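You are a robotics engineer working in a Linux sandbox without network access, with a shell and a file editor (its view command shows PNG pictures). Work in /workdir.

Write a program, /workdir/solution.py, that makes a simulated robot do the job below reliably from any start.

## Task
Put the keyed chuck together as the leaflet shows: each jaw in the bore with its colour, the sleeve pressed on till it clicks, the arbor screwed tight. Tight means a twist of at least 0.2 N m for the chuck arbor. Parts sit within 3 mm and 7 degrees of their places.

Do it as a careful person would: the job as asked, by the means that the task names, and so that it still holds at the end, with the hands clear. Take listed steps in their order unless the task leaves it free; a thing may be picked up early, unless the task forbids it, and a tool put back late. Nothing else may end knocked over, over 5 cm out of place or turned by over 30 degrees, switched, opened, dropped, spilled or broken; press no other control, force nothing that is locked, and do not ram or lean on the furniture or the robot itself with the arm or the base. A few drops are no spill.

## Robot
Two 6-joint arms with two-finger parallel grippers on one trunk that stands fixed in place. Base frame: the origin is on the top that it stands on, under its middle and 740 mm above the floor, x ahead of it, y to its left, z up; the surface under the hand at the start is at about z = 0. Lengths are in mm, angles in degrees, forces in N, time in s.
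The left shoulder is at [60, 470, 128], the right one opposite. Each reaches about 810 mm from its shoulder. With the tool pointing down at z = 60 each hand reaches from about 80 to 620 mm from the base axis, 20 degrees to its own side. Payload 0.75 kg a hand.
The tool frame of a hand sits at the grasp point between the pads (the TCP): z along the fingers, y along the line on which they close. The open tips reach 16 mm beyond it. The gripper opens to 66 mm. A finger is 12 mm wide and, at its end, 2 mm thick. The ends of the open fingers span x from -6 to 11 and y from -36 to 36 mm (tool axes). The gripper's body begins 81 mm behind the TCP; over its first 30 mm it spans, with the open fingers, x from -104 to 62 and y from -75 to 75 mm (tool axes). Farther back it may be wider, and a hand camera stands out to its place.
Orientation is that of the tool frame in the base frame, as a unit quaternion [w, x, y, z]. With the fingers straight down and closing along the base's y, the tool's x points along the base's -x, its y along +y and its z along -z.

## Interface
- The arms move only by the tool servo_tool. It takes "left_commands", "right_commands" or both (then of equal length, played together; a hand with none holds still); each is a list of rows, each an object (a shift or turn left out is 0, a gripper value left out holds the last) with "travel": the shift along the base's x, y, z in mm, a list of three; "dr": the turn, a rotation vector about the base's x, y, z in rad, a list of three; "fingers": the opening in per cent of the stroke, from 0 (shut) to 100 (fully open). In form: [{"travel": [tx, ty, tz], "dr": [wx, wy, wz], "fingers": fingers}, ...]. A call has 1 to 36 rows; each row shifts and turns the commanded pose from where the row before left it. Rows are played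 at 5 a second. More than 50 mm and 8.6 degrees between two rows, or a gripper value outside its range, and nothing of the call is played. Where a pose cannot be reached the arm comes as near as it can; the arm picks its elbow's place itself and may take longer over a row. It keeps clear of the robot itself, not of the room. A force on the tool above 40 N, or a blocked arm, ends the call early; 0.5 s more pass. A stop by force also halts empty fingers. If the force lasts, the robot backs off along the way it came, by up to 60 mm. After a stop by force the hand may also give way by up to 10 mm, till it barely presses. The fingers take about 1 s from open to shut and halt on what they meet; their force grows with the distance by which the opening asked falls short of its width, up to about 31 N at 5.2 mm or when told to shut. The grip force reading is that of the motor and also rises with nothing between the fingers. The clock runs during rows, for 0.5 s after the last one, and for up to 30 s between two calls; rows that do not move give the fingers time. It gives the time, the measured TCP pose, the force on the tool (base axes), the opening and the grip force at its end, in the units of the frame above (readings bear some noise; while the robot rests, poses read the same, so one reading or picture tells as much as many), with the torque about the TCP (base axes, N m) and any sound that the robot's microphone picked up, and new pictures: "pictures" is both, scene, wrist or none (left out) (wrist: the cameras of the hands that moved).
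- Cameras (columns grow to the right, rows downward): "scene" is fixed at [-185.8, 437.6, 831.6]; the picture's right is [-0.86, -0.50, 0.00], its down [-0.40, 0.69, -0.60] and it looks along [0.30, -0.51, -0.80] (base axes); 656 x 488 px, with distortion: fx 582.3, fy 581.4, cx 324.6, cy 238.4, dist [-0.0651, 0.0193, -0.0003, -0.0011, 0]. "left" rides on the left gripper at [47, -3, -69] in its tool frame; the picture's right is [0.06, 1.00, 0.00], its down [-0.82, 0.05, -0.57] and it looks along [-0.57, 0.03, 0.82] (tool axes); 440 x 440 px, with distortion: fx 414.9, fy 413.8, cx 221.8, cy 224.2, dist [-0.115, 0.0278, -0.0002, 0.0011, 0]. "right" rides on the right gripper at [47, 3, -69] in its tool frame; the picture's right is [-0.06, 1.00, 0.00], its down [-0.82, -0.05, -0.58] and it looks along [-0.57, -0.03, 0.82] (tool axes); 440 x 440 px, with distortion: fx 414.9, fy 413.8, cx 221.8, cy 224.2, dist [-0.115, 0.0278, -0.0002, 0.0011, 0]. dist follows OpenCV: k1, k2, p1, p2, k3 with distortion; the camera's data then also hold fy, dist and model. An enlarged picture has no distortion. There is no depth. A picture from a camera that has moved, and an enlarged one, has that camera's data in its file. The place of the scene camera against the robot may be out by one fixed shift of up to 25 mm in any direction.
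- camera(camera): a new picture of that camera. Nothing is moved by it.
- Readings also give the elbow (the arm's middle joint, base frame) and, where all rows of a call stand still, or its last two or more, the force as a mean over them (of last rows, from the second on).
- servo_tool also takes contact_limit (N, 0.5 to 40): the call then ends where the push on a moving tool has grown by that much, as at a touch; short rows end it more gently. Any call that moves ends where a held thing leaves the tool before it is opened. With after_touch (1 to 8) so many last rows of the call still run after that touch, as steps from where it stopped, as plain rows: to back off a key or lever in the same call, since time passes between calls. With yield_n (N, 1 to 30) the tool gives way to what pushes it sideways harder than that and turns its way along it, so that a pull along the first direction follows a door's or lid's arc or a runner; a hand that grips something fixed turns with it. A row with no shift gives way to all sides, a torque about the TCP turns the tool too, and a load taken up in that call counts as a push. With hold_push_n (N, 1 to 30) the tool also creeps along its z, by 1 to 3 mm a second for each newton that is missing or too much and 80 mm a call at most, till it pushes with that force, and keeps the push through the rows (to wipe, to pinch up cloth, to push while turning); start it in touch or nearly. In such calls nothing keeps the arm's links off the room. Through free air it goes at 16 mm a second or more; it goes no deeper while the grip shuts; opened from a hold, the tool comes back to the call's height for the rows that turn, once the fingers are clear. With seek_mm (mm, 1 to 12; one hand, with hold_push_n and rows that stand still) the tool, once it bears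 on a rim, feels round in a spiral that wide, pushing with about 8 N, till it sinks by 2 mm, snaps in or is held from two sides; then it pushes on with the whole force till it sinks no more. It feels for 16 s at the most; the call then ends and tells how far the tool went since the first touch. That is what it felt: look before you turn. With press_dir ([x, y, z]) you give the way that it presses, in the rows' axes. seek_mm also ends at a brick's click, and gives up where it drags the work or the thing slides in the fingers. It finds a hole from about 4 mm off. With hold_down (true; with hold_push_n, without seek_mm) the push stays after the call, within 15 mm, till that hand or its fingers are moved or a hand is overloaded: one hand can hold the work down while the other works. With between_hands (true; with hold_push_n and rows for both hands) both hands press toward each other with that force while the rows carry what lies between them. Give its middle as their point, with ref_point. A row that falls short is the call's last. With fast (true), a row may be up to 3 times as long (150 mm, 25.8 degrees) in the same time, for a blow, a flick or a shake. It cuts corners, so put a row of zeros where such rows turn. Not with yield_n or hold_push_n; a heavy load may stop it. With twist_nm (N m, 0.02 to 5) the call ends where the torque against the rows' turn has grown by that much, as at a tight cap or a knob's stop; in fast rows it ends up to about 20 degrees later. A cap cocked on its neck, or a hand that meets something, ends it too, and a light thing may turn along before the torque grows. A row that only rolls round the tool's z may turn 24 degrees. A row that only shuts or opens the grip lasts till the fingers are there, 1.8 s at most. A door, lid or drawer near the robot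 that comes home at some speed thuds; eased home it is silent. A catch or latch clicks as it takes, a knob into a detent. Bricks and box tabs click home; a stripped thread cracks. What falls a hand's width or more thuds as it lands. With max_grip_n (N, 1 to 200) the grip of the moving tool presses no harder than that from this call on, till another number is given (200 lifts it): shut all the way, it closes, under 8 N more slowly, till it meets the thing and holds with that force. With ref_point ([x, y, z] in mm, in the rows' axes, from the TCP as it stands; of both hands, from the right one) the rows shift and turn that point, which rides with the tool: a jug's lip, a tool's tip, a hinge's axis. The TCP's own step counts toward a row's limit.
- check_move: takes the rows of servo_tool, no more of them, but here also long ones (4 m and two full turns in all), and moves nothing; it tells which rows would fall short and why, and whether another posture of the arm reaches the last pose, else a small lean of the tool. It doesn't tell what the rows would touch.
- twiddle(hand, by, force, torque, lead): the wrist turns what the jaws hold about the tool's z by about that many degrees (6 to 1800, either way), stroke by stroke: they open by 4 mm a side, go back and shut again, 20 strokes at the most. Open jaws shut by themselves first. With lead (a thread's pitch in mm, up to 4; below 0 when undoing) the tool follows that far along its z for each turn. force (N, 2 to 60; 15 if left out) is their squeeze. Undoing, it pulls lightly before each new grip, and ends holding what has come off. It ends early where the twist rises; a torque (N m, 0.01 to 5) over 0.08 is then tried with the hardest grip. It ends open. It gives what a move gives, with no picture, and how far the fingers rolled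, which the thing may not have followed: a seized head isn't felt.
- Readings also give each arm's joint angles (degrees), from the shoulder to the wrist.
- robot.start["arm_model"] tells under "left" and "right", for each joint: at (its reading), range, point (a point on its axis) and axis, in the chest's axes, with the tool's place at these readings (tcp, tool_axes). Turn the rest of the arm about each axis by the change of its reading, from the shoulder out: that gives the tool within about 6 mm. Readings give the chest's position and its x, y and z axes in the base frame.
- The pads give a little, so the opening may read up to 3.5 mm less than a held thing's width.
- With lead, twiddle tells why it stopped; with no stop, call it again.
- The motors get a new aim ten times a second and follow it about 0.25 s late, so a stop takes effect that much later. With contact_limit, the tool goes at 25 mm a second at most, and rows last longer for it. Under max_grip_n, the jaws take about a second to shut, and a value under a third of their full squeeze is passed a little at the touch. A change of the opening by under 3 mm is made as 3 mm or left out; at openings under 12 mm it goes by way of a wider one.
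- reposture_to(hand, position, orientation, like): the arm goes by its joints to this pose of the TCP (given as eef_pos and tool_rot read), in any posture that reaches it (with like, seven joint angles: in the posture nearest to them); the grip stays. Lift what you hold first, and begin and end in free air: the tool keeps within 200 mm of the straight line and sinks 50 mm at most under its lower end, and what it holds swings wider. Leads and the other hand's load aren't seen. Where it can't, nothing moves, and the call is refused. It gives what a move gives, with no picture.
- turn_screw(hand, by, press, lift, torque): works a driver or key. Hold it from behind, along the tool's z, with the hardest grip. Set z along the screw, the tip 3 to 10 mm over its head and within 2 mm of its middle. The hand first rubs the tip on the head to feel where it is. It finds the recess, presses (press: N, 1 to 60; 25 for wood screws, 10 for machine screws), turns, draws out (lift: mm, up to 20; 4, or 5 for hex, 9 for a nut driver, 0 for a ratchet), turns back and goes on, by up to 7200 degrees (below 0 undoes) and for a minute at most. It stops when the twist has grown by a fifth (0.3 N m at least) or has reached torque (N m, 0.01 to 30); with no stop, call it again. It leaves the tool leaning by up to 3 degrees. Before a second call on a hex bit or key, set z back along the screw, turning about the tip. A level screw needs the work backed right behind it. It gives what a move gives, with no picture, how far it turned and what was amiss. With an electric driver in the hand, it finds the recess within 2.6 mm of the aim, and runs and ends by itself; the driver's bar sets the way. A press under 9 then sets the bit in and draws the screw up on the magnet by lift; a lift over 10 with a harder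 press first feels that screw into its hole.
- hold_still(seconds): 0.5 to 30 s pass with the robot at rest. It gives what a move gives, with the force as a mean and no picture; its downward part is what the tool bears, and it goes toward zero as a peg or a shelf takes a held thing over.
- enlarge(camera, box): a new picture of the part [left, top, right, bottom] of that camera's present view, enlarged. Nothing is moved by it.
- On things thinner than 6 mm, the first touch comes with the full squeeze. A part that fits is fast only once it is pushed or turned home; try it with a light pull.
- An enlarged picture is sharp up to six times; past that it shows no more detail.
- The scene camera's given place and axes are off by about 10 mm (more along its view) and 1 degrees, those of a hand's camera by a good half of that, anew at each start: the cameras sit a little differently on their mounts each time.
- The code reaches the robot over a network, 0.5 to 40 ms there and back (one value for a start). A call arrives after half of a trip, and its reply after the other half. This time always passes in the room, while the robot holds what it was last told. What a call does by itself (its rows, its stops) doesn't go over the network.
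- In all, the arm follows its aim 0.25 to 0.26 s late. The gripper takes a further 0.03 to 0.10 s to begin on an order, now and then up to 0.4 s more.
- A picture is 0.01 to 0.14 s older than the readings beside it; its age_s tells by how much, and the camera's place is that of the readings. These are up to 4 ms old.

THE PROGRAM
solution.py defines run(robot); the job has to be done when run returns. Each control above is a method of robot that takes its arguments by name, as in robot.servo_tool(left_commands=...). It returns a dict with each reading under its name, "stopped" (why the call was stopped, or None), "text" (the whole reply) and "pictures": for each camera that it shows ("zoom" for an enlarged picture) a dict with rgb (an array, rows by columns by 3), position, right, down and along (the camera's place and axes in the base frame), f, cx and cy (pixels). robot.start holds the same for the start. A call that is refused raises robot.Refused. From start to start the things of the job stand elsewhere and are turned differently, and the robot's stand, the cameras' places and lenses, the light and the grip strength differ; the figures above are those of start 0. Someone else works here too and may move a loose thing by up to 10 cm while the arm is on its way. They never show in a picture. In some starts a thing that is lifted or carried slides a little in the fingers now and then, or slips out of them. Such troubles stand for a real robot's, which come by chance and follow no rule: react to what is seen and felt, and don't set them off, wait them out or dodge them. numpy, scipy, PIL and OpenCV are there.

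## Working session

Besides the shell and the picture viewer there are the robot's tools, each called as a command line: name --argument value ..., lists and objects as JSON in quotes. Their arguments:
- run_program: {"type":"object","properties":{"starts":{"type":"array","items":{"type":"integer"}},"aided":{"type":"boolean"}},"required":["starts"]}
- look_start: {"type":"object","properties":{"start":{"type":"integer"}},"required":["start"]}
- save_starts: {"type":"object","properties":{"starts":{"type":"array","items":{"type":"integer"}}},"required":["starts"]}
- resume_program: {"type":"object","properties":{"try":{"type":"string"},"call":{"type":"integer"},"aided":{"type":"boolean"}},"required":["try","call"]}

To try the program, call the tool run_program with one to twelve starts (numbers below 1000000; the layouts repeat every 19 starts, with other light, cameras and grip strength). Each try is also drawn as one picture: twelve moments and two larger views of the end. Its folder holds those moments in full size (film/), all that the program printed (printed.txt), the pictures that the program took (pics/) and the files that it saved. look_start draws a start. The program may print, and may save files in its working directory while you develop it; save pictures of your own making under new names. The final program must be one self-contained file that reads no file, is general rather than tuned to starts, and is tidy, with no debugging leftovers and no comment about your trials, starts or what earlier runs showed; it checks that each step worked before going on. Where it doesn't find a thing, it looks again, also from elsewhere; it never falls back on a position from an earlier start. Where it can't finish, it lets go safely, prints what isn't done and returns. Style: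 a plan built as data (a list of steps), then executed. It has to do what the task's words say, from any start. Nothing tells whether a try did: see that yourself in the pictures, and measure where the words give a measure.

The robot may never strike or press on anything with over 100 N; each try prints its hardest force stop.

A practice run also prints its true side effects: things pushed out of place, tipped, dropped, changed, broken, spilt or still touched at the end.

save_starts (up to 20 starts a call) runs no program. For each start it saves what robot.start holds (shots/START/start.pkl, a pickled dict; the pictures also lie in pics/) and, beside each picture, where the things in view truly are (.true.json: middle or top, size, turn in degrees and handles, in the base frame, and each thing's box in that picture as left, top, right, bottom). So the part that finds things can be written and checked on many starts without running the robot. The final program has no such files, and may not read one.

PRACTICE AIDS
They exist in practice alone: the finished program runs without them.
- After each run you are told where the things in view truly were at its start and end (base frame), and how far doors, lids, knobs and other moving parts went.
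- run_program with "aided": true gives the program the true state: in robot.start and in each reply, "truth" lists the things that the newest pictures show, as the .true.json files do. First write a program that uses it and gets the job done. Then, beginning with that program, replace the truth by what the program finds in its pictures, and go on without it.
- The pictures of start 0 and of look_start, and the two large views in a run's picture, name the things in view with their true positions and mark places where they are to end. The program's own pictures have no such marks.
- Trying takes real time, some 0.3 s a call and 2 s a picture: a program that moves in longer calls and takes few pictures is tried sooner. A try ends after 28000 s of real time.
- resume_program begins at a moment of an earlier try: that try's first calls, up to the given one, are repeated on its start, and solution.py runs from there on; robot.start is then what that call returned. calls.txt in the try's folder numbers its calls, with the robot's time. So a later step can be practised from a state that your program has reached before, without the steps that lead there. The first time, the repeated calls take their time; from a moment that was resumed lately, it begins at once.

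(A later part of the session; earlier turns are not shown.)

```bash
cd /workdir; ls; wc -l src/*.py; cat build.py; cat solution.py
```

```text
__pycache__
an1.py
an10.py
an11.py
an12.py
an2.py
an3.py
an4.py
an5.py
an6.py
an7.py
an8.py
an9.py
build.py
dev.py
devrun.py
ed.py
geo1.py
geo2.py
geo3.py
geo4.py
geo5.py
geo6.py
lib.py
mont.py
o
pics
runs
shots
show.py
solution.py
src
start0
survey.py
t.py
tmp
tools.py
   87 src/a_base.py
  241 src/b_shapes.py
  279 src/c_vision.py
  148 src/d_model.py
   80 src/e_find.py
  147 src/f_hand.py
  211 src/g_world.py
  266 src/h_job.py
 1459 total
import glob,sys
src=''.join(open(f).read() for f in sorted(glob.glob('/workdir/src/[a-z]_*.py')))
open('/workdir/lib.py','w').write(src)
if len(sys.argv)>1: open('/workdir/solution.py','w').write(src)
import sys; sys.path.insert(0,'/workdir')
from devrun import *
@guard
def run(robot):
    job=Job(robot);job.survey();job.find_parts();checkpoint(job,'survey');w=job.world
    for part in w.parts[:5]:
        hand=job.hands['left']
        job.locate(part)
        job.pick(hand,part,seat_costs(w,hand,part,part.grasps)[0]+[g.cost for g in part.grasps])
        if 'second' in part.name: part.way[-1]=shift(4.5,0,1.5)
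        home=job.lower(hand,part);log('home miss',hand.miss(home,hand.hold[:3,3]))
        if part.kind=='half': hand.look()
        job.let_go(hand,w.body@part.seat);part.on_body=part.seat
        if part.kind=='half': v=job.look_at(hand,apply(w.body,70*Z),150,12,(),[BODY]);job.see_body(v);log(tr(TN[part.name]),pp(part.pose))
        checkpoint(job,part.name.split()[0])
```

```bash
cd /workdir; cat src/a_base.py src/b_shapes.py
```

```text
"""Assembles the keyed chuck: jaws, split nut halves, sleeve, back ring and arbor.

Poses are 4 x 4 matrices, lengths are in mm and angles in degrees unless a name says otherwise.
"""
import collections
import contextlib
import functools
import itertools

import cv2
import numpy as np
from scipy.optimize import least_squares
from scipy.spatial.transform import Rotation

# ---------------------------------------------------------------- rigid motions

X, Y, Z = np.eye(3)
inv = np.linalg.inv
norm = np.linalg.norm


def unit(v):
    return v / (norm(v, axis=-1, keepdims=True) + 1e-12)


def rotation(vector):
    """Rotation matrix of a rotation vector in rad."""
    return cv2.Rodrigues(np.array(vector, float))[0]


def rotvec(matrix):
    return Rotation.from_matrix(matrix[:3, :3]).as_rotvec()


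def frame(rot=np.eye(3), at=(0, 0, 0)):
    pose = np.eye(4)
    pose[:3, :3], pose[:3, 3] = rot, at
    return pose


def shift(*offset):
    return frame(at=np.ravel(offset))


def turn(axis, degrees, about=(0, 0, 0)):
    rot = rotation(np.radians(degrees) * np.asarray(axis))
    return frame(rot, about - rot @ about)


def motion(step):
    """The pose of a small step: rotation vector in rad, then shift."""
    return frame(rotation(step[:3]), step[3:6])


def step_of(pose):
    return np.r_[rotvec(pose), pose[:3, 3]]


def apply(pose, points):
    return np.asarray(points, float) @ pose[:3, :3].T + pose[:3, 3]


def angle(a, b):
    return np.degrees(np.arccos(np.clip(np.dot(unit(a), unit(b)), -1, 1)))


def heading(v):
    return np.degrees(np.arctan2(v[1], v[0]))


def wrap(degrees, period=360):
    return (degrees + period / 2) % period - period / 2


def align(a, b):
    """The smallest turn that takes direction a to direction b."""
    axis = np.cross(a, b)
    return turn(unit(axis) if norm(axis) > 1e-9 else unit(np.cross(a, (1, 2, 3))), angle(a, b))


def blend(a, b, share):
    return frame(rotation(share * rotvec(b @ inv(a))) @ a[:3, :3], a[:3, 3] + share * (b[:3, 3] - a[:3, 3]))


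def gap(a, b):
    """Distance and angle between two poses."""
    return norm(a[:3, 3] - b[:3, 3]), np.degrees(norm(rotvec(a @ inv(b))))


# ---------------------------------------------------------------- shapes
# An edge is a row of six numbers: a point and the direction of the edge there.


def circle(radius, z, centre=(0, 0), span=360, pitch=2.2):
    count = max(12, int(np.radians(span) * radius / pitch))
    a = np.radians((np.arange(count) + .5) / count * span - span / 2)
    return np.c_[centre[0] + radius * np.cos(a), centre[1] + radius * np.sin(a), 0 * a + z, -np.sin(a), np.cos(a), 0 * a]


def line(a, b, pitch=2.2):
    a, b = np.array(a, float), np.array(b, float)
    count = max(2, int(norm(b - a) / pitch))
    return np.c_[a + (np.arange(count)[:, None] + .5) / count * (b - a), np.tile(unit(b - a), (count, 1))]


def polygon(corners, pitch=2.2):
    return np.vstack([line(corners[i - 1], corners[i], pitch) for i in range(len(corners))])


def rectangle(x0, x1, y0, y1, z, pitch=2.2):
    return polygon([(x0, y0, z), (x1, y0, z), (x1, y1, z), (x0, y1, z)], pitch)


def lattice(*ranges):
    return np.stack(np.meshgrid(*ranges, indexing='ij'), -1).reshape(-1, len(ranges))


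def rings(*spots, span=360, pitch=3):
    """Points on circles given as (radius, z)."""
    return np.vstack([circle(r, z, span=span, pitch=pitch)[:, :3] for r, z in spots])


def placed(pose, edges):
    return np.c_[apply(pose, edges[:, :3]), edges[:, 3:] @ pose[:3, :3].T]


class Lathe:
    """A solid turned about z from a closed (radius, z) profile; with `cut`, only its part at x > cut."""

    def __init__(self, profile, cut=None):
        self.profile, self.cut = np.array(profile, float), cut
        self.low = np.array([0, self.profile[:, 1].min()]) - 12
        mask = np.zeros(np.int32((self.profile.max(0) + 12 - self.low) * 10)[::-1], np.uint8)
        for side in (1, -1):
            cv2.fillPoly(mask, [np.int32(np.round((self.profile * (side, 1) - self.low) * 10))], 1)
        self.field = (cv2.distanceTransform(1 - mask, cv2.DIST_L2, 5) - cv2.distanceTransform(mask, cv2.DIST_L2, 5)) / 10

    def distance(self, p):
        r, z = (np.hypot(p[..., 0], p[..., 1]) - self.low[0]) * 10 + .5, (p[..., 2] - self.low[1]) * 10 + .5
        i, j = np.clip(z, 0, len(self.field) - 1), np.minimum(r, self.field.shape[1] - 1)
        d, beyond = self.field[i.astype(int), j.astype(int)], np.hypot(z - i, r - j) / 10
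        d = np.where(beyond > 0, np.maximum(d, beyond + 12), d)
        return d if self.cut is None else np.maximum(d, self.cut - p[..., 0])

    def points(self):
        rim = np.vstack([line((*a, 0), (*b, 0), 4)[:, :2] for a, b in zip(self.profile, np.roll(self.profile, 1, 0)) if a[0] + b[0]])
        spots = [spot for spot in np.r_[self.profile, rim[::2]] if spot[0] > 0]
        return rings(*spots, span=360 if self.cut is None else 184, pitch=4)


class Block:
    def __init__(self, x0, x1, y0, y1, z0, z1):
        self.low, self.high = np.array([x0, y0, z0], float), np.array([x1, y1, z1], float)

    def distance(self, p):
        d = np.maximum(self.low - p, p - self.high)
        return norm(np.maximum(d, 0), axis=-1) + np.minimum(d.max(-1), 0)

    def points(self, pitch=18):
        points = lattice(*(np.linspace(a, b, 2 + int((b - a) / pitch)) for a, b in zip(self.low, self.high)))
        return points[self.distance(points) > -.01]


class Wedge:
    """A convex solid from faces given as (outward normal, point)."""

    def __init__(self, faces):
        self.normals = unit(np.array([normal for normal, _ in faces], float))
        self.levels = (self.normals * [point for _, point in faces]).sum(1)

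    def distance(self, p):
        return (p @ self.normals.T - self.levels).max(-1)


class Shape:
    """Edges to be matched in pictures, round walls that give outlines, and solids that hide and collide.

    `skin` lists points by their paint; `grain` holds edges that are there in kind but not in a known place.
    """

    def __init__(self, curves, walls, solids, middle, reach, skin=None, grain=()):
        self.curves, self.grain = np.vstack([np.zeros((0, 6)), *curves]), np.vstack([np.zeros((0, 6)), *grain])
        self.walls, self.solids, self.skin = walls, solids, skin or {}
        self.middle, self.reach = np.array(middle, float), reach
        self.round = isinstance(solids[0], Lathe) and solids[0].cut is None and len(solids) == 1

    def points(self):
        return np.vstack([solid.points() for solid in self.solids])

    def distance(self, points):
        return np.min([solid.distance(points) for solid in self.solids], axis=0)

    def edges(self, eye):
        found = [self.curves]
        for r0, z0, r1, z1 in self.walls:
            facing = (r0 + (r1 - r0) / (z1 - z0) * (eye[2] - z0)) / (np.hypot(*eye[:2]) + 1e-9)
            for side in (1, -1) if abs(facing) < 1 else ():
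                a = np.arctan2(eye[1], eye[0]) + side * np.arccos(facing)
                c, s = np.cos(a), np.sin(a)
                if self.solids[0].cut is None or c > .03:
                    found.append(line((r0 * c, r0 * s, z0), (r1 * c, r1 * s, z1), 1.4))
        return np.vstack(found)

    def hides(self, points, eye):
        """Which of the points (own frame) cannot be seen from the eye."""
        way = unit(eye - points)
        along = ((self.middle - points) * way).sum(1)
        half = np.sqrt(np.maximum(self.reach ** 2 - norm(self.middle - points, axis=1) ** 2 + along ** 2, 0))
        t, end = np.maximum(along - half, .4), np.minimum(along + half, norm(eye - points, axis=1))
        hidden = np.zeros(len(points), bool)
        live = np.flatnonzero((half > 0) & (t < end))
        while len(live):
            d = self.distance(points[live] + way[live] * t[live, None])
            hidden[live[d < -.25]] = True
            t[live] += np.maximum(d + .25, np.maximum(.5, t[live] / 25))
            live = live[(d >= -.25) & (t[live] < end[live])]
        return hidden


# The chuck body's frame: the origin on the table under its axis, the red bore towards +y.
STAND_TOP, COLLAR, SHOULDER, SPIGOT = 18.0, 60.9, 95.4, 100.15
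BORE_RADIUS, BORE_LEAN, DOT_RADIUS = 13.9, 13.0, 39.8
BORES = {'red': 90, 'yellow': 210, 'blue': 330}


def body_shape():
    curves = [rectangle(-55, 55, -50, 50, STAND_TOP, 4), circle(24.8, COLLAR), circle(27.95, 55.6), circle(27.95, 52.9, pitch=4),
              circle(12.15, SHOULDER), circle(8, SPIGOT, pitch=1.6), circle(5.2, SPIGOT, pitch=1.2)]
    skin = {}
    for colour, azimuth in BORES.items():
        marks = [circle(5.6, STAND_TOP, (DOT_RADIUS, 0), pitch=1.2), rectangle(20.14, 24.66, -3.26, 3.26, COLLAR, 1.2),
                 circle(5.05, COLLAR, (BORE_RADIUS, 0))]
        curves += [placed(turn(Z, azimuth), mark) for mark in marks]
        skin[colour] = apply(turn(Z, azimuth), rings((3, STAND_TOP)) + X * DOT_RADIUS)
    profile = [(0, 17), (25.35, 17), (25.35, 43.6), (20, 43.6), (20, 52.9), (27.95, 52.9), (27.95, 55.6), (24.8, 55.6),
               (24.8, COLLAR), (7.7, COLLAR), (12.15, 78.9), (12.15, SHOULDER), (8, SHOULDER), (8, SPIGOT), (0, SPIGOT)]
    walls = [(12.15, 78.9, 12.15, SHOULDER), (7.7, COLLAR, 12.15, 78.9), (25.35, STAND_TOP, 25.35, 43.6)]
    solids = [Lathe(profile), Block(-55, 55, -50, 50, 0, STAND_TOP), Block(-4, 4, -33, -24, 26, 35)]
    return Shape(curves, walls, solids, (0, 0, 25), 80, skin)


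def jaw_shape(colour):
    curves = [circle(4.2, 54, pitch=.9), circle(4.5, 38.7, pitch=1.4)]
    walls = [(4.5, 38.7, 4.5, 53.6), (4.35, 12, 4.35, 38.7), (1.8, 1, 4.35, 9)]
    solid = Lathe([(0, 0), (1.5, 0), (4.4, 9), (4.4, 38.7), (4.5, 38.7), (4.5, 53.6), (4.2, 54), (0, 54)])
    skin = {colour: rings((2, 54), (4.5, 51), (4.5, 47), (4.5, 42)), 'grey': rings((4.4, 34), (4.4, 28))}
    return Shape(curves, walls, [solid], (0, 0, 27), 28, skin)


def half_shape():
    profile, span = [(19.4, 0), (24.5, 0), (24.5, 8.3), (23.6, 10), (21.9, 10)], 176.8
    curves = [circle(r, z, span=span, pitch=pitch) for (r, z), pitch in zip(profile, (1.8, 1.8, 2.5, 3.5, 1.8))]
    curves += [placed(turn(Z, side * span / 2), polygon([(r, 0, z) for r, z in profile], 1)) for side in (1, -1)]
    skin = {'yellow': rings((22.7, 10), (22, 0), (24.5, 4), (20.6, 4.8), span=170, pitch=4)}
    return Shape(curves, [(24.5, 0, 24.5, 8.3)], [Lathe(profile, .6)], (12.5, 0, 5), 28, skin)


def sleeve_shape():
    curves = [circle(27.2, 37.9, pitch=3), circle(26.25, 39, pitch=3), circle(12.4, 39, pitch=1.5), circle(27.2, 0, pitch=6),
              circle(24.9, 0, pitch=6)]
    solid = Lathe([(24.9, 0), (27.3, 0), (27.3, 37.9), (26.25, 39), (12.4, 39), (12.4, 36), (24.9, 36)])
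    skin = {'grey': rings((16, 39), (23, 39), pitch=8), 'dark': rings((27.3, 12), (27.3, 26), pitch=10)}
    return Shape(curves, [(27.4, 5, 27.4, 37)], [solid], (0, 0, 19.5), 34, skin)


def ring_shape():
    curves = [circle(16, 4.6, pitch=1.5), circle(16, .4, pitch=1.5), circle(9.1, 5), circle(8.3, 4.2), circle(9.1, 0), circle(8.3, .8)]
    solid = Lathe([(9.1, 0), (15.6, 0), (16, .4), (16, 4.6), (15.6, 5), (9.1, 5), (8.3, 4.2), (8.3, .8)])
    return Shape(curves, [(16, .4, 16, 4.6)], [solid], (0, 0, 2.5), 17, {'yellow': rings((12.5, 5), (12.5, 0), (16, 2.5), pitch=4)})


def arbor_shape():
    curves = [circle(13, 14, pitch=1.6), circle(13, 30, pitch=1.6), circle(5.6, 66, pitch=1.2), circle(4.3, 0, pitch=1.6),
              circle(6, 30)]
    walls = [(4.8, 1, 4.8, 14), (13, 14, 13, 30), (6, 30, 6, 65.5)]
    solid = Lathe([(0, 0), (4, 0), (4.8, 1), (4.8, 14), (13, 14), (13, 30), (6, 30), (6, 65.5), (5.5, 66), (0, 66)])
    grain = [line(point, point + 12 * Z, 3) for point in rings((13, 16), pitch=4)]
    skin = {'grey': rings((13, 18), (13, 26), (6, 40), (6, 58), (9.5, 30), pitch=6)}
    return Shape(curves, walls, [solid], (0, 0, 33), 35, skin, grain)


def board_shape(fitting, holes, peg=()):
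    x0, x1, y0, y1, _, top = fitting
    curves = [rectangle(-95, 95, -95, 87, 9, 6), rectangle(-95, 95, 87, 95, 25, 6), rectangle(x0, x1, y0, y1, top, 4)]
    solids = [Block(-95, 95, -95, 95, 0, 9), Block(-95, 95, 87, 95, 0, 25), Block(*fitting), *peg]
    return Shape(curves + [circle(5.2, top, hole) for hole in holes], [], solids, (0, 0, 9), 140)


def leaflet_shape():
    foot, knee = np.array([(-210, -96, 0), (210, -96, 0)]), 60 * np.array([0, .577, 1])
    solid = Wedge([((0, -1, .577), foot[0]), (-X, foot[0]), (X, foot[1]), (Z, 265 * Z), (Y, 97 * Y), (-Z, foot[0])])
    return Shape([line(*foot, 5), *(line(end, end + knee, 5) for end in foot)], [], [solid], (0, -96, 0), 400)


def finger_corners(width, depth, side):
    """The four corners of a finger's cross-section at a depth behind its tip."""
    inner, outer = width / 2 + .07 * depth, width / 2 + min(.25 + .376 * depth, 24)
    return np.array([(x, side * y, TIP - depth) for x in (-5.2 - .287 * depth, 5.2 + .228 * depth) for y in (inner, outer)])


def fingers_shape(width):
    curves, solids = [], []
    for side in (1, -1):
        near, middle, far = (finger_corners(width, depth, side) for depth in (0, 30, 50))
        curves += [line(near[0], near[2], .8), line(near[0], far[0], 1.5), line(near[3], middle[3], 1.5)]
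        solids.append(Wedge([(Z, near[0]), (-Z, -70 * Z), ((-1, 0, .287), near[0] - .3 * X), ((1, 0, .228), near[2] + .3 * X),
                             ((0, -side, -.07), near[0] - .3 * side * Y), ((0, side, .376), near[1] + .8 * side * Y)]))
    return Shape(curves, [], solids, (0, 0, 0), 95)


@functools.cache
def hand_points(width):
    """Points on the fingers, and on the bulk behind them, in the grip's frame."""
    fingers = []
    for side, depth in itertools.product((1, -1), (0, 3, 6, 10, 14, 19, 25, 32, 40, 50, 62, 75)):
        corners = finger_corners(width, depth, side) + np.outer([0, 1, 0, 1], side * Y) * max(0, 1.5 - depth / 4)
        fingers += [corners[:2] + share * (corners[2:] - corners[:2]) for share in np.linspace(0, 1, 3 + depth // 16)]
    bulk = [Block(-32, 30, -77, 77, -112, -72), Block(30, 66, -14, 14, -95, -62), Block(-110, -32, -30, 30, -150, -98),
            Block(-38, 38, -38, 38, -230, -112)]
    return np.vstack(fingers), np.vstack([block.points(24) for block in bulk])


TIP = 16
BODY, HALF, SLEEVE, RING, ARBOR = body_shape(), half_shape(), sleeve_shape(), ring_shape(), arbor_shape()
LEAFLET = leaflet_shape()
JAW_BOARD = board_shape((-70, 70, 30, 60, 0, 31), [])
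SLEEVE_BOARD = board_shape((-5, 25, 30, 60, 0, 25), [(10, 45)], [Block(40, 56, -48, -32, 0, 16.5), Block(43, 53, -45, -35, 0, 22)])
```

```bash
cd /workdir; cat src/c_vision.py src/d_model.py
```

```text
# ---------------------------------------------------------------- pictures


def sample(image, uv):
    uv = np.asarray(uv, np.float32)
    flat = uv.reshape(-1, uv.shape[-2], 2)
    out = cv2.remap(image, flat[..., 0], flat[..., 1], cv2.INTER_LINEAR, borderMode=cv2.BORDER_REPLICATE)
    return out.reshape(uv.shape[:-1] + image.shape[2:])


def ramp(value, low, high):
    return np.clip((value - low) / (high - low), 0, 1)


def facing(tone, blur):
    """For eight directions, how clearly an edge lies across it within about `blur` pixels."""
    tone = cv2.GaussianBlur(tone, (0, 0), max(.5, blur / 4))
    gx, gy = (cv2.Sobel(tone, -1, *order) / 8 for order in ((1, 0), (0, 1)))
    xx, xy, yy = (gx * gx).sum(2), (gx * gy).sum(2), (gy * gy).sum(2)
    slopes = [np.sqrt(np.abs(xx * c * c + 2 * xy * c * s + yy * s * s))
              for c, s in np.float32([(np.cos(a), np.sin(a)) for a in np.arange(8) * np.pi / 8])]
    disc, maps = cv2.getStructuringElement(cv2.MORPH_ELLIPSE, (2 * int(blur / 2) + 1,) * 2), []
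    for k, across in enumerate(slopes):
        clear = np.clip((across - 1.5 * slopes[k - 4] - .004) / (across + .02), 0, 1)
        maps.append(cv2.GaussianBlur(cv2.dilate(clear, disc), (0, 0), max(.4, blur / 3)))
    return np.array(maps) - .7 * np.mean(maps, 0)


def direction_bins(normal):
    return np.int32(np.round(np.arctan2(normal[..., 1], normal[..., 0]) / (np.pi / 8))) % 8


class View:
    """One picture with its lens, the camera's pose, and the (shape, pose) pairs that the hand puts in front of it."""

    def __init__(self, picture, pose):
        self.rgb, self.pose, self.covers = np.asarray(picture['rgb']), pose, []
        self.size = np.array(self.rgb.shape[1::-1])
        self.focal = np.array([picture['f'], picture.get('fy', picture['f'])])
        self.centre = np.array([picture['cx'], picture['cy']])
        self.dist = np.array(picture.get('dist', [0] * 5), float)
        self.tone = cv2.GaussianBlur(np.log(self.rgb.astype(np.float32) + 25), (0, 0), .7)

    def paints(self):
        """For each paint, how much each pixel looks like it (up to 1; below 0 for a wrong colour)."""
        red, green, blue = self.tone.transpose(2, 0, 1)
        warm, gold = red - green, green - blue
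        plain = (np.abs(warm) < .12) & (np.abs(gold + .03) < .14) & (self.rgb.max(2) < 245) & (green > 4.5)
        warm, gold = (chroma - np.float32(np.median(np.r_[chroma[plain], np.zeros(2000)])) for chroma in (warm, gold))
        hues = {'red': ramp(warm - np.abs(gold), .1, .28), 'yellow': ramp(gold - 1.2 * np.abs(warm - .05), .28, .48),
                'blue': ramp(-warm - gold, .2, .36) * ramp(blue, 4.4, 4.7)}
        return {**{name: 2 * hue - sum(hues.values()) for name, hue in hues.items()},
                'grey': ramp(np.abs(warm + gold - .05), .38, .24), 'dark': ramp(green, 4.9, 4.5)}

    def facing(self):
        return facing(self.tone, 3)

    def project(self, points):
        points = (points - self.pose[:3, 3]) @ self.pose[:3, :3]
        x = np.clip(points[..., :2] / np.maximum(points[..., 2:], 1), -1.5, 1.5)
        k1, k2, p1, p2, _ = self.dist
        a, b = x[..., :1], x[..., 1:]
        r2 = a * a + b * b
        x = x * (1 + k1 * r2 + k2 * r2 ** 2) + np.concatenate(
            [2 * p1 * a * b + p2 * (r2 + 2 * a * a), p1 * (r2 + 2 * b * b) + 2 * p2 * a * b], -1)
        return x * self.focal + self.centre

    def ray(self, uv):
        x = cv2.undistortPoints(np.reshape((uv - self.centre) / self.focal, (1, 1, 2)), np.eye(3), self.dist)
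        return self.pose[:3, :3] @ unit(np.r_[x.ravel(), 1])

    def at_height(self, uv, z):
        way = self.ray(uv)
        return self.pose[:3, 3] + way * (z - self.pose[2, 3]) / min(way[2], -.05)

    def blobs(self, paint, least, most):
        count, _, stats, centres = cv2.connectedComponentsWithStats(np.uint8(self.paints[paint] > .5))
        return [centres[k] for k in range(1, count) if least <= stats[k, cv2.CC_STAT_AREA] <= most]

    def holds(self, uv, margin=3):
        return ((uv > margin) & (uv < self.size - 1 - margin)).all(-1)

    def shows(self, points, covers):
        seen = self.holds(self.project(points)) & (points[:, 2] > -3)
        for shape, pose in [*covers, *self.covers]:
            back = inv(pose)
            seen[seen] = ~shape.hides(apply(back, points[seen]), apply(back, self.pose[:3, 3]))
        return seen

    def outline(self, shape, pose, covers=()):
        """The shape's edges that this picture should show; covers are (shape, pose) pairs that may hide it."""
        edges = shape.edges(apply(inv(pose), self.pose[:3, 3]))
        return edges[self.shows(apply(pose, edges[:, :3]), [(shape, pose), *covers])]

    def normals(self, edges, pose):
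        edges = placed(pose, edges)
        uv = self.project(edges[:, :3])
        along = unit(self.project(edges[:, :3] + .01 * edges[:, 3:]) - uv)
        return uv, np.c_[-along[:, 1], along[:, 0]]

    def nearest_edges(self, uv, normal, reach):
        """Offset along each normal to the likeliest edge within reach pixels, and that edge's contrast."""
        steps = np.arange(-reach - 1, reach + 1.01, .5)
        grid = uv[:, None] + normal[:, None] * steps[:, None]
        along = np.c_[normal[:, 1], -normal[:, 0]][:, None]
        tone = sum(sample(self.tone, grid + k * along) for k in (-2, -1, 0, 1, 2)) / 5
        slope = norm(tone[:, 2:] - tone[:, :-2], axis=2)
        a, b, c, steps = slope[:, :-2], slope[:, 1:-1], slope[:, 2:], steps[2:-2]
        merit = np.sqrt(np.minimum(b, .4)) * (b >= a) * (b >= c) * np.exp(-1.5 * (steps / reach) ** 2)
        best = np.arange(len(uv)), merit.argmax(1)
        fine = .25 * (a[best] - c[best]) / np.minimum(a[best] - 2 * b[best] + c[best], -1e-6)
        return steps[best[1]] + np.clip(fine, -.5, .5), b[best] * (merit[best] > 0)

    def pull(self, edges, pose, reach):
        """Normal equations for the step (in the shape's frame) that lays its edges on the picture's."""
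        if len(edges) < 4:
            return np.zeros((6, 6)), np.zeros(6)
        uv, normal = self.normals(edges, pose)
        offset, contrast = self.nearest_edges(uv, normal, reach)
        points = apply(pose, edges[:, :3])
        slope = np.stack([((self.project(points + .01 * axis) - uv) * normal).sum(1) / .01 for axis in pose[:3, :3].T], 1)
        jacobian = np.c_[np.cross(edges[:, :3], slope), slope]
        weight = ramp(contrast, .02, .06) / (1 + (3 * offset / reach) ** 2) / reach ** 2
        return jacobian.T * weight @ jacobian, jacobian.T * weight @ offset

    def slide(self, shape, pose, pixels, covers=(), scales=(1,)):
        """The pose, shifted across and along the view, whose edges fit best."""
        edges, eye = self.outline(shape, pose, covers), self.pose[:3, 3]
        maps = np.pad(self.facing, ((0, 0), (pixels,) * 2, (pixels,) * 2))
        sight, best = apply(pose, shape.middle) - eye, (0, pose)
        for scale in scales:
            trial = shift(sight * (scale - 1)) @ pose
            uv, normal = self.normals(edges, trial)
            inside = self.holds(uv, 0)
            score = np.zeros((2 * pixels + 1,) * 2, np.float32)
            for (u, v), k in zip(np.int32(uv[inside] + .5), direction_bins(normal[inside])):
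                score += maps[k, v:v + 2 * pixels + 1, u:u + 2 * pixels + 1]
            if score.max() > best[0]:
                move = np.array(np.unravel_index(score.argmax(), score.shape))[::-1] - pixels
                way, level = self.ray(self.project(eye + sight) + move), self.pose[:3, 2]
                best = score.max(), shift((way * (sight @ level) / (way @ level) - sight) * scale) @ trial
        return best[1]

    def agreement(self, edges, pose):
        """For each edge, how well the picture shows it just there and in that direction (0 to 1)."""
        if not len(edges):
            return np.zeros(0)
        uv, normal = self.normals(edges, pose)
        offset, contrast = self.nearest_edges(uv, normal, 3)
        there, along = uv + normal * offset[:, None], np.c_[normal[:, 1], -normal[:, 0]]
        across, lengthwise = (norm(sample(self.tone, there + way) - sample(self.tone, there - way), axis=1) for way in (normal, along))
        return ramp(contrast, .02, .05) * np.exp(-(offset / 1.4) ** 2) * ramp(lengthwise / (across + 1e-6), 1, .4)

    def painted(self, shape, pose, covers=()):
        """For each visible point of the skin, how well it has its paint."""
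        marks = [np.zeros(0)]
        for paint, points in shape.skin.items():
            points = apply(pose, points)
            points = points[self.shows(points, [(shape, pose), *covers])]
            if len(points):
                marks.append(sample(self.paints[paint], self.project(points)))
        return np.concatenate(marks)


Match = collections.namedtuple('Match', 'pose share paint count information')


def stiffness(shape, pose, spread, axes=np.eye(3)):
    """The weight matrix of a doubt (degrees, mm; one or three of each, along the axes) about a shape's middle."""
    carry = np.kron(np.eye(2), axes.T @ pose[:3, :3]) @ np.block([[np.eye(3), np.zeros((3, 3))], [np.cross(shape.middle, np.eye(3)), np.eye(3)]])
    return carry.T / np.r_[np.radians(spread[0]) * np.ones(3), spread[1] * np.ones(3)] ** 2 @ carry


def fit(views, shape, pose, spread, covers=(), reaches=(8, 5, 3, 2), axes=np.eye(3), slop=(.15, .5), guess=None):
    """Lays a shape's edges on those of the pictures, each of which may be off by the slop.

    The Match tells the share of the visible edges and of the paint that the pictures bear out.
    """
    prior, tie, believed = stiffness(shape, pose, spread, axes), stiffness(shape, pose, slop), pose
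    pose, own = pose if guess is None else guess, np.zeros((len(views), 6))
    for i, reach in enumerate(reaches):
        if i % 2 == 0:
            outlines = [view.outline(shape, pose, covers) for view in views]
        for _ in range(3):
            terms = [view.pull(edges, pose @ motion(step), reach) for view, edges, step in zip(views, outlines, own)]
            terms = [(h, g + h @ step, inv(h + tie)) for (h, g), step in zip(terms, own)]
            common = np.linalg.solve(prior + sum(tie @ soft @ h for h, _, soft in terms),
                                     sum(tie @ soft @ g for _, g, soft in terms) - prior @ step_of(inv(believed) @ pose))
            pose, own = pose @ motion(common), [soft @ (g - h @ common) for h, g, soft in terms]
    marks = np.concatenate([view.agreement(edges, pose @ motion(step)) for view, edges, step in zip(views, outlines, own)])
    paint = np.concatenate([view.painted(shape, pose @ motion(step), covers) for view, step in zip(views, own)])
    return Match(pose, marks.sum() / (len(marks) + 4), (paint.sum() + .5) / (len(paint) + 1), len(marks), sum(h for h, _, _ in terms))


class Chart:
    """The edges and paints of several pictures from above, drawn level by level on a grid over the table.

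    The edges of `known` things are left out.
    """
    BORDER, LEVEL = 60, 3

    def __init__(self, views, box, cell, known=()):
        self.views, self.cell, self.levels = views, cell, {}
        self.grid = np.stack(np.meshgrid(np.arange(box[0], box[1], cell), np.arange(box[2], box[3], cell)), -1)
        self.clear, self.kept = [], np.ones(self.grid.shape[:2], np.float32)
        for view in views:
            pixels = lattice(*[np.arange(2, view.size[0], 8)] * 2)[:, ::-1]
            far = view.pose[:3, 3] + 150 * unit(np.c_[(pixels - view.centre) / view.focal, np.ones(len(pixels))]) @ view.pose[:3, :3].T
            hidden = np.zeros(len(far), bool)
            for shape, pose in view.covers:
                hidden |= shape.hides(apply(inv(pose), far), apply(inv(pose), view.pose[:3, 3]))
            hidden = cv2.dilate(np.float32(hidden).reshape(int(np.sqrt(len(far))), -1), np.ones((3, 3)))
            clear = cv2.resize(1 - hidden, tuple(view.size))
            for shape, pose in known:
                points = apply(pose, shape.curves[:, :3])
                for top, foot in zip(*(np.int32(view.project(points - drop * Z)) for drop in (0, 9))):
                    cv2.line(clear, tuple(top), tuple(foot), 0, 8)
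            self.clear.append(clear)

    def level(self, index):
        if index not in self.levels:
            points = np.dstack([self.grid, np.full(self.grid.shape[:2], index * self.LEVEL)])
            total, count = 0, 0
            for view, clear in zip(self.views, self.clear):
                uv = view.project(points)
                seen = sample(clear, uv) * view.holds(uv)
                maps = [*facing(sample(view.tone, uv), 2), *(sample(paint, uv) for paint in view.paints.values())]
                total, count = total + np.array(maps) * seen, count + seen
            self.levels[index] = np.pad(np.float32(total / (count + .25)) * self.kept, ((0, 0), (self.BORDER,) * 2, (self.BORDER,) * 2))
        return self.levels[index]

    def forget(self, points):
        """Blanks the chart around some points."""
        for u, v in np.int32((points[:, :2] - self.grid[0, 0]) / self.cell):
            cv2.circle(self.kept, (int(u), int(v)), int(6 / self.cell), 0, -1)
        for level in self.levels.values():
            level *= np.pad(self.kept, self.BORDER)

    def score(self, shape, pose):
        """How well the shape fits at each cell, with its middle there and its turn and height as in the pose."""
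        pose = shift(*-apply(pose, shape.middle)[:2], 0) @ pose
        eye, (rows, columns) = apply(inv(pose), 350 * Z), self.grid.shape[:2]
        edges = np.vstack([shape.edges(eye), shape.grain])
        edges = placed(pose, edges[~shape.hides(edges[:, :3], eye)])
        edges = edges[np.abs(edges[:, 5]) < .85]
        edges = edges[::1 + len(edges) // 110]
        bins = direction_bins(np.c_[-edges[:, 4], edges[:, 3]])
        weights = (np.abs(wrap(bins[:, None] - bins, 8)) < 1.5).sum(1) ** -.7
        layers = [(edges[:, :3], bins, weights / weights.sum() * len(edges) / (len(edges) + 15))]
        for paint, points in shape.skin.items():
            points = apply(pose, points[~shape.hides(points, eye)])
            weight = (.15 if paint in ('grey', 'dark') else .5) / (len(points) + 1)
            layers.append((points, itertools.repeat(8 + list(self.views[0].paints).index(paint)), itertools.repeat(weight)))
        score = np.zeros((rows, columns), np.float32)
        for points, channels, weights in layers:
            for (u, v, k), channel, weight in zip(np.int32(np.round(points / (self.cell, self.cell, self.LEVEL))), channels, weights):
                score += float(weight) * self.level(k)[channel, self.BORDER + v:, self.BORDER + u:][:rows, :columns]
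        return score

    def peaks(self, shape, groups, places, each, allowed=True):
        """The best places for a shape that may lie in any of the poses, shifted over the table.

        For each place, it lists one pose from each of the groups that fit best there.
        """
        scores = [np.array([self.score(shape, pose) * allowed for pose in poses], np.float16) for poses in groups]
        best, found = np.max([score.max(0) for score in scores], 0), []
        while len(found) < places and best.max() > 0:
            distance, guesses = norm(self.grid - self.grid.reshape(-1, 2)[best.argmax()], axis=2), []
            for poses, score in zip(groups, scores):
                near = score[:, distance < 14]
                k, cell = np.unravel_index(near.argmax(), near.shape)
                guesses.append((near.max(), shift(*self.grid[distance < 14][cell] - apply(poses[k], shape.middle)[:2], 0) @ poses[k]))
            found.append([pose for _, pose in sorted(guesses, key=lambda guess: -guess[0])[:each]])
            best[distance < 24] = 0
        return found


# ---------------------------------------------------------------- the arms' kinematics and their calibration

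SIDES = {'left': 1, 'right': -1}
UPPER_ARM, FOREARM, HAND = np.array([60., 0, 300]), 300., 199.7
JOINT_LOW, JOINT_HIGH = np.array([-30, -95, 28, -100, 15, -165]), np.array([74.5, 66, 160, 100, 121, 165])
MASSES = [(1, 1., (15, 0, 190)), (2, .5, (0, 0, 100)), (2, .5, (0, 0, 260)), (4, .4, (0, 0, 40)), (5, .7, (-10, 0, 110))]


def shoulder(side):
    return np.array([60., 470 * side, 128])


def chain(side, q):
    """The tool pose at these joint angles, with each joint's frame and axis."""
    axes = [-side * Z, Y, Y, -side * Z, Y, -side * Z]
    links = [shoulder(side), (0, 0, 0), UPPER_ARM, Z * FOREARM, (0, 0, 0), (0, 0, 0)]
    frames, pose = [], np.eye(4)
    for axis, link, value in zip(axes, links, q):
        pose = pose @ frame(rotation(np.radians(value) * axis), link)
        frames.append(pose)
    return pose @ shift(Z * HAND), np.array(frames), np.array([f[:3, :3] @ axis for f, axis in zip(frames, axes)])


def joints_for(side, poses):
    """Joint angles for one tool pose or a stack of them."""
    wrist = poses[..., :3, 3] - HAND * poses[..., :3, 2] - shoulder(side)
    swing, span, upper = np.arctan2(wrist[..., 1], wrist[..., 0]), norm(wrist, axis=-1), norm(UPPER_ARM)
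    lean = np.arccos(wrist[..., 2] / span)
    first, second = (np.arccos(np.clip((a * a + span * span - b * b) / (2 * a * span), -1, 1)) for a, b in ((upper, FOREARM), (FOREARM, upper)))
    first, second = lean - first - np.arctan2(*UPPER_ARM[::2]), lean + second
    c, s, cf, sf = np.cos(swing), np.sin(swing), np.cos(second), np.sin(second)
    forearm = np.stack([np.stack(row, -1) for row in ((c * cf, s * cf, -sf), (-s, c, 0 * c), (c * sf, s * sf, cf))], -2)
    m = forearm @ poses[..., :3, :3]
    twist, roll = np.arctan2(m[..., 1, 2], m[..., 0, 2]), np.arctan2(m[..., 2, 1], -m[..., 2, 0])
    return np.degrees(np.stack([-side * swing, first, second - first, -side * twist, np.arccos(m[..., 2, 2]), -side * roll], -1))


def joint_margin(q):
    return np.minimum(q - JOINT_LOW, JOINT_HIGH - q).min(-1)


def twists(pose, axes, points):
    """Steps of a pose, in its own frame, per degree about each of the axes."""
    return np.radians(np.c_[axes @ pose[:3, :3], np.cross(axes, pose[:3, 3] - points) @ pose[:3, :3]]).T


class ArmModel:
    """Where an arm's camera truly is for given joint readings.

    Its 30 numbers, six of each: joint offsets, joint gains, sag per N m, the base's error and the camera mount's error.
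    """
    SPREAD = np.array([[3] * 6, [.6] * 6, [.01, .1, .15, .6, .5, .3], [.2, .2, .2, 1.5, 1.5, 1.5], [.6, .6, .6, 5, 5, 5]]).ravel()
    MIDDLE, SCALE = np.array([62, 10, 90, 20, 88, 20]), np.r_[[np.radians(1)] * 3, 1, 1, 1]

    def __init__(self, side, mount):
        self.side, self.mount, self.errors = side, mount, np.zeros((5, 6))

    def causes(self, q):
        _, frames, axes = chain(self.side, q)
        load = np.zeros(6)
        for link, mass, place in MASSES:
            levers = apply(frames[link], place) - frames[:link + 1, :3, 3]
            load[:link + 1] += (np.cross(levers, -Z * mass * 9.81e-3) * axes[:link + 1]).sum(1)
        return np.array([np.ones(6), np.radians(q - self.MIDDLE), load - (0, 7, 4.8, 0, 0, 0)])

    def base(self):
        return shift(shoulder(self.side)) @ motion(self.errors[3] * self.SCALE) @ shift(-shoulder(self.side))

    def lens(self):
        return self.mount @ motion(self.errors[4] * self.SCALE)

    def camera(self, q, slopes=False):
        causes = self.causes(q)
        tool, frames, axes = chain(self.side, q + (causes * self.errors[:3]).sum(0))
        camera = tool @ self.lens()
        if not slopes:
            return self.base() @ camera
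        joints, slide = twists(camera, axes, frames[:, :3, 3]), np.r_[np.zeros((3, 3)), camera[:3, :3].T]
        return self.base() @ camera, np.hstack(
            [*(joints * cause for cause in causes), twists(camera, np.eye(3), shoulder(self.side)), slide, np.diag(self.SCALE)])

    def readings(self, camera, exact=True):
        """The joint readings that put the camera at a pose; for a stack of poses, to within half a degree."""
        true = joints_for(self.side, inv(self.base()) @ camera @ inv(self.lens()))
        q = true - self.errors[0] - self.errors[1] * np.radians(true - self.MIDDLE)
        return true - (self.causes(q) * self.errors[:3]).sum(0) if exact else q


Sighting = collections.namedtuple('Sighting', 'hand q place seen weight')


class Calibration:
    """Fits both arms' models, and the places of things that stand flat on the table, to all sightings of them."""
    JITTER = np.r_[[np.radians(.12)] * 3, .3, .3, .3]

    def __init__(self, models):
        self.models, self.places, self.sightings, self.doubt = models, [], [], None

    def new_place(self, pose):
        self.places.append(np.array([*pose[:2, 3], heading(pose[:3, 0])]))
        return len(self.places) - 1

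    def pose(self, place):
        x, y, yaw = self.places[place]
        return shift(x, y, 0) @ turn(Z, yaw)

    def sighting(self, view, match, place):
        seen = inv(view.pose) @ match.pose
        rot, at = seen[:3, :3], seen[:3, 3]
        carry = np.block([[rot, np.zeros((3, 3))], [np.cross(at, rot.T).T, rot]])
        doubt = carry @ inv(match.information / 6 + 1e-6 * np.eye(6)) @ carry.T + np.diag(self.JITTER ** 2)
        return Sighting(view.hand.name, view.q, place, seen, np.linalg.cholesky(inv(doubt)).T)

    def misfit(self, sighting):
        """A sighting's weighted error, its slopes, and the numbers of the state that they belong to."""
        camera, slopes = self.models[sighting.hand].camera(sighting.q, True)
        pose = self.pose(sighting.place)
        moves = np.c_[np.r_[np.zeros((3, 2)), camera[:2, :3].T], twists(camera, Z[None], pose[:3, 3])]
        index = np.r_[30 * list(self.models).index(sighting.hand) + np.arange(30), 60 + 3 * sighting.place + np.arange(3)]
        return sighting.weight @ step_of(inv(camera) @ pose @ inv(sighting.seen)), sighting.weight @ np.c_[-slopes, moves], index

    def surprise(self, sighting):
        """By how many standard deviations a new sighting differs from what is expected."""
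        error, slopes, index = self.misfit(sighting)
        return np.sqrt(error @ np.linalg.solve(slopes @ self.doubt[np.ix_(index, index)] @ slopes.T + np.eye(6), error))

    def add(self, sighting):
        self.sightings.append(sighting)
        self.solve()

    def solve(self):
        hands = list(self.models)
        for _ in range(3):
            state = np.concatenate([self.models[hand].errors.ravel() for hand in hands] + self.places)
            prior = np.r_[np.tile(ArmModel.SPREAD, 2) ** -2., np.zeros(3 * len(self.places))]
            normal, push = np.diag(prior + 1e-6), -prior * state
            for sighting in self.sightings:
                error, slopes, index = self.misfit(sighting)
                trust = 1 / np.sqrt(1 + error @ error / 16)
                normal[np.ix_(index, index)] += trust * slopes.T @ slopes
                push[index] -= trust * slopes.T @ error
            self.doubt = inv(normal)
            state = state + self.doubt @ push
            for i, hand in enumerate(hands):
                self.models[hand].errors = state[30 * i:30 * i + 30].reshape(5, 6)
            self.places = list(state[60:].reshape(-1, 3))
```

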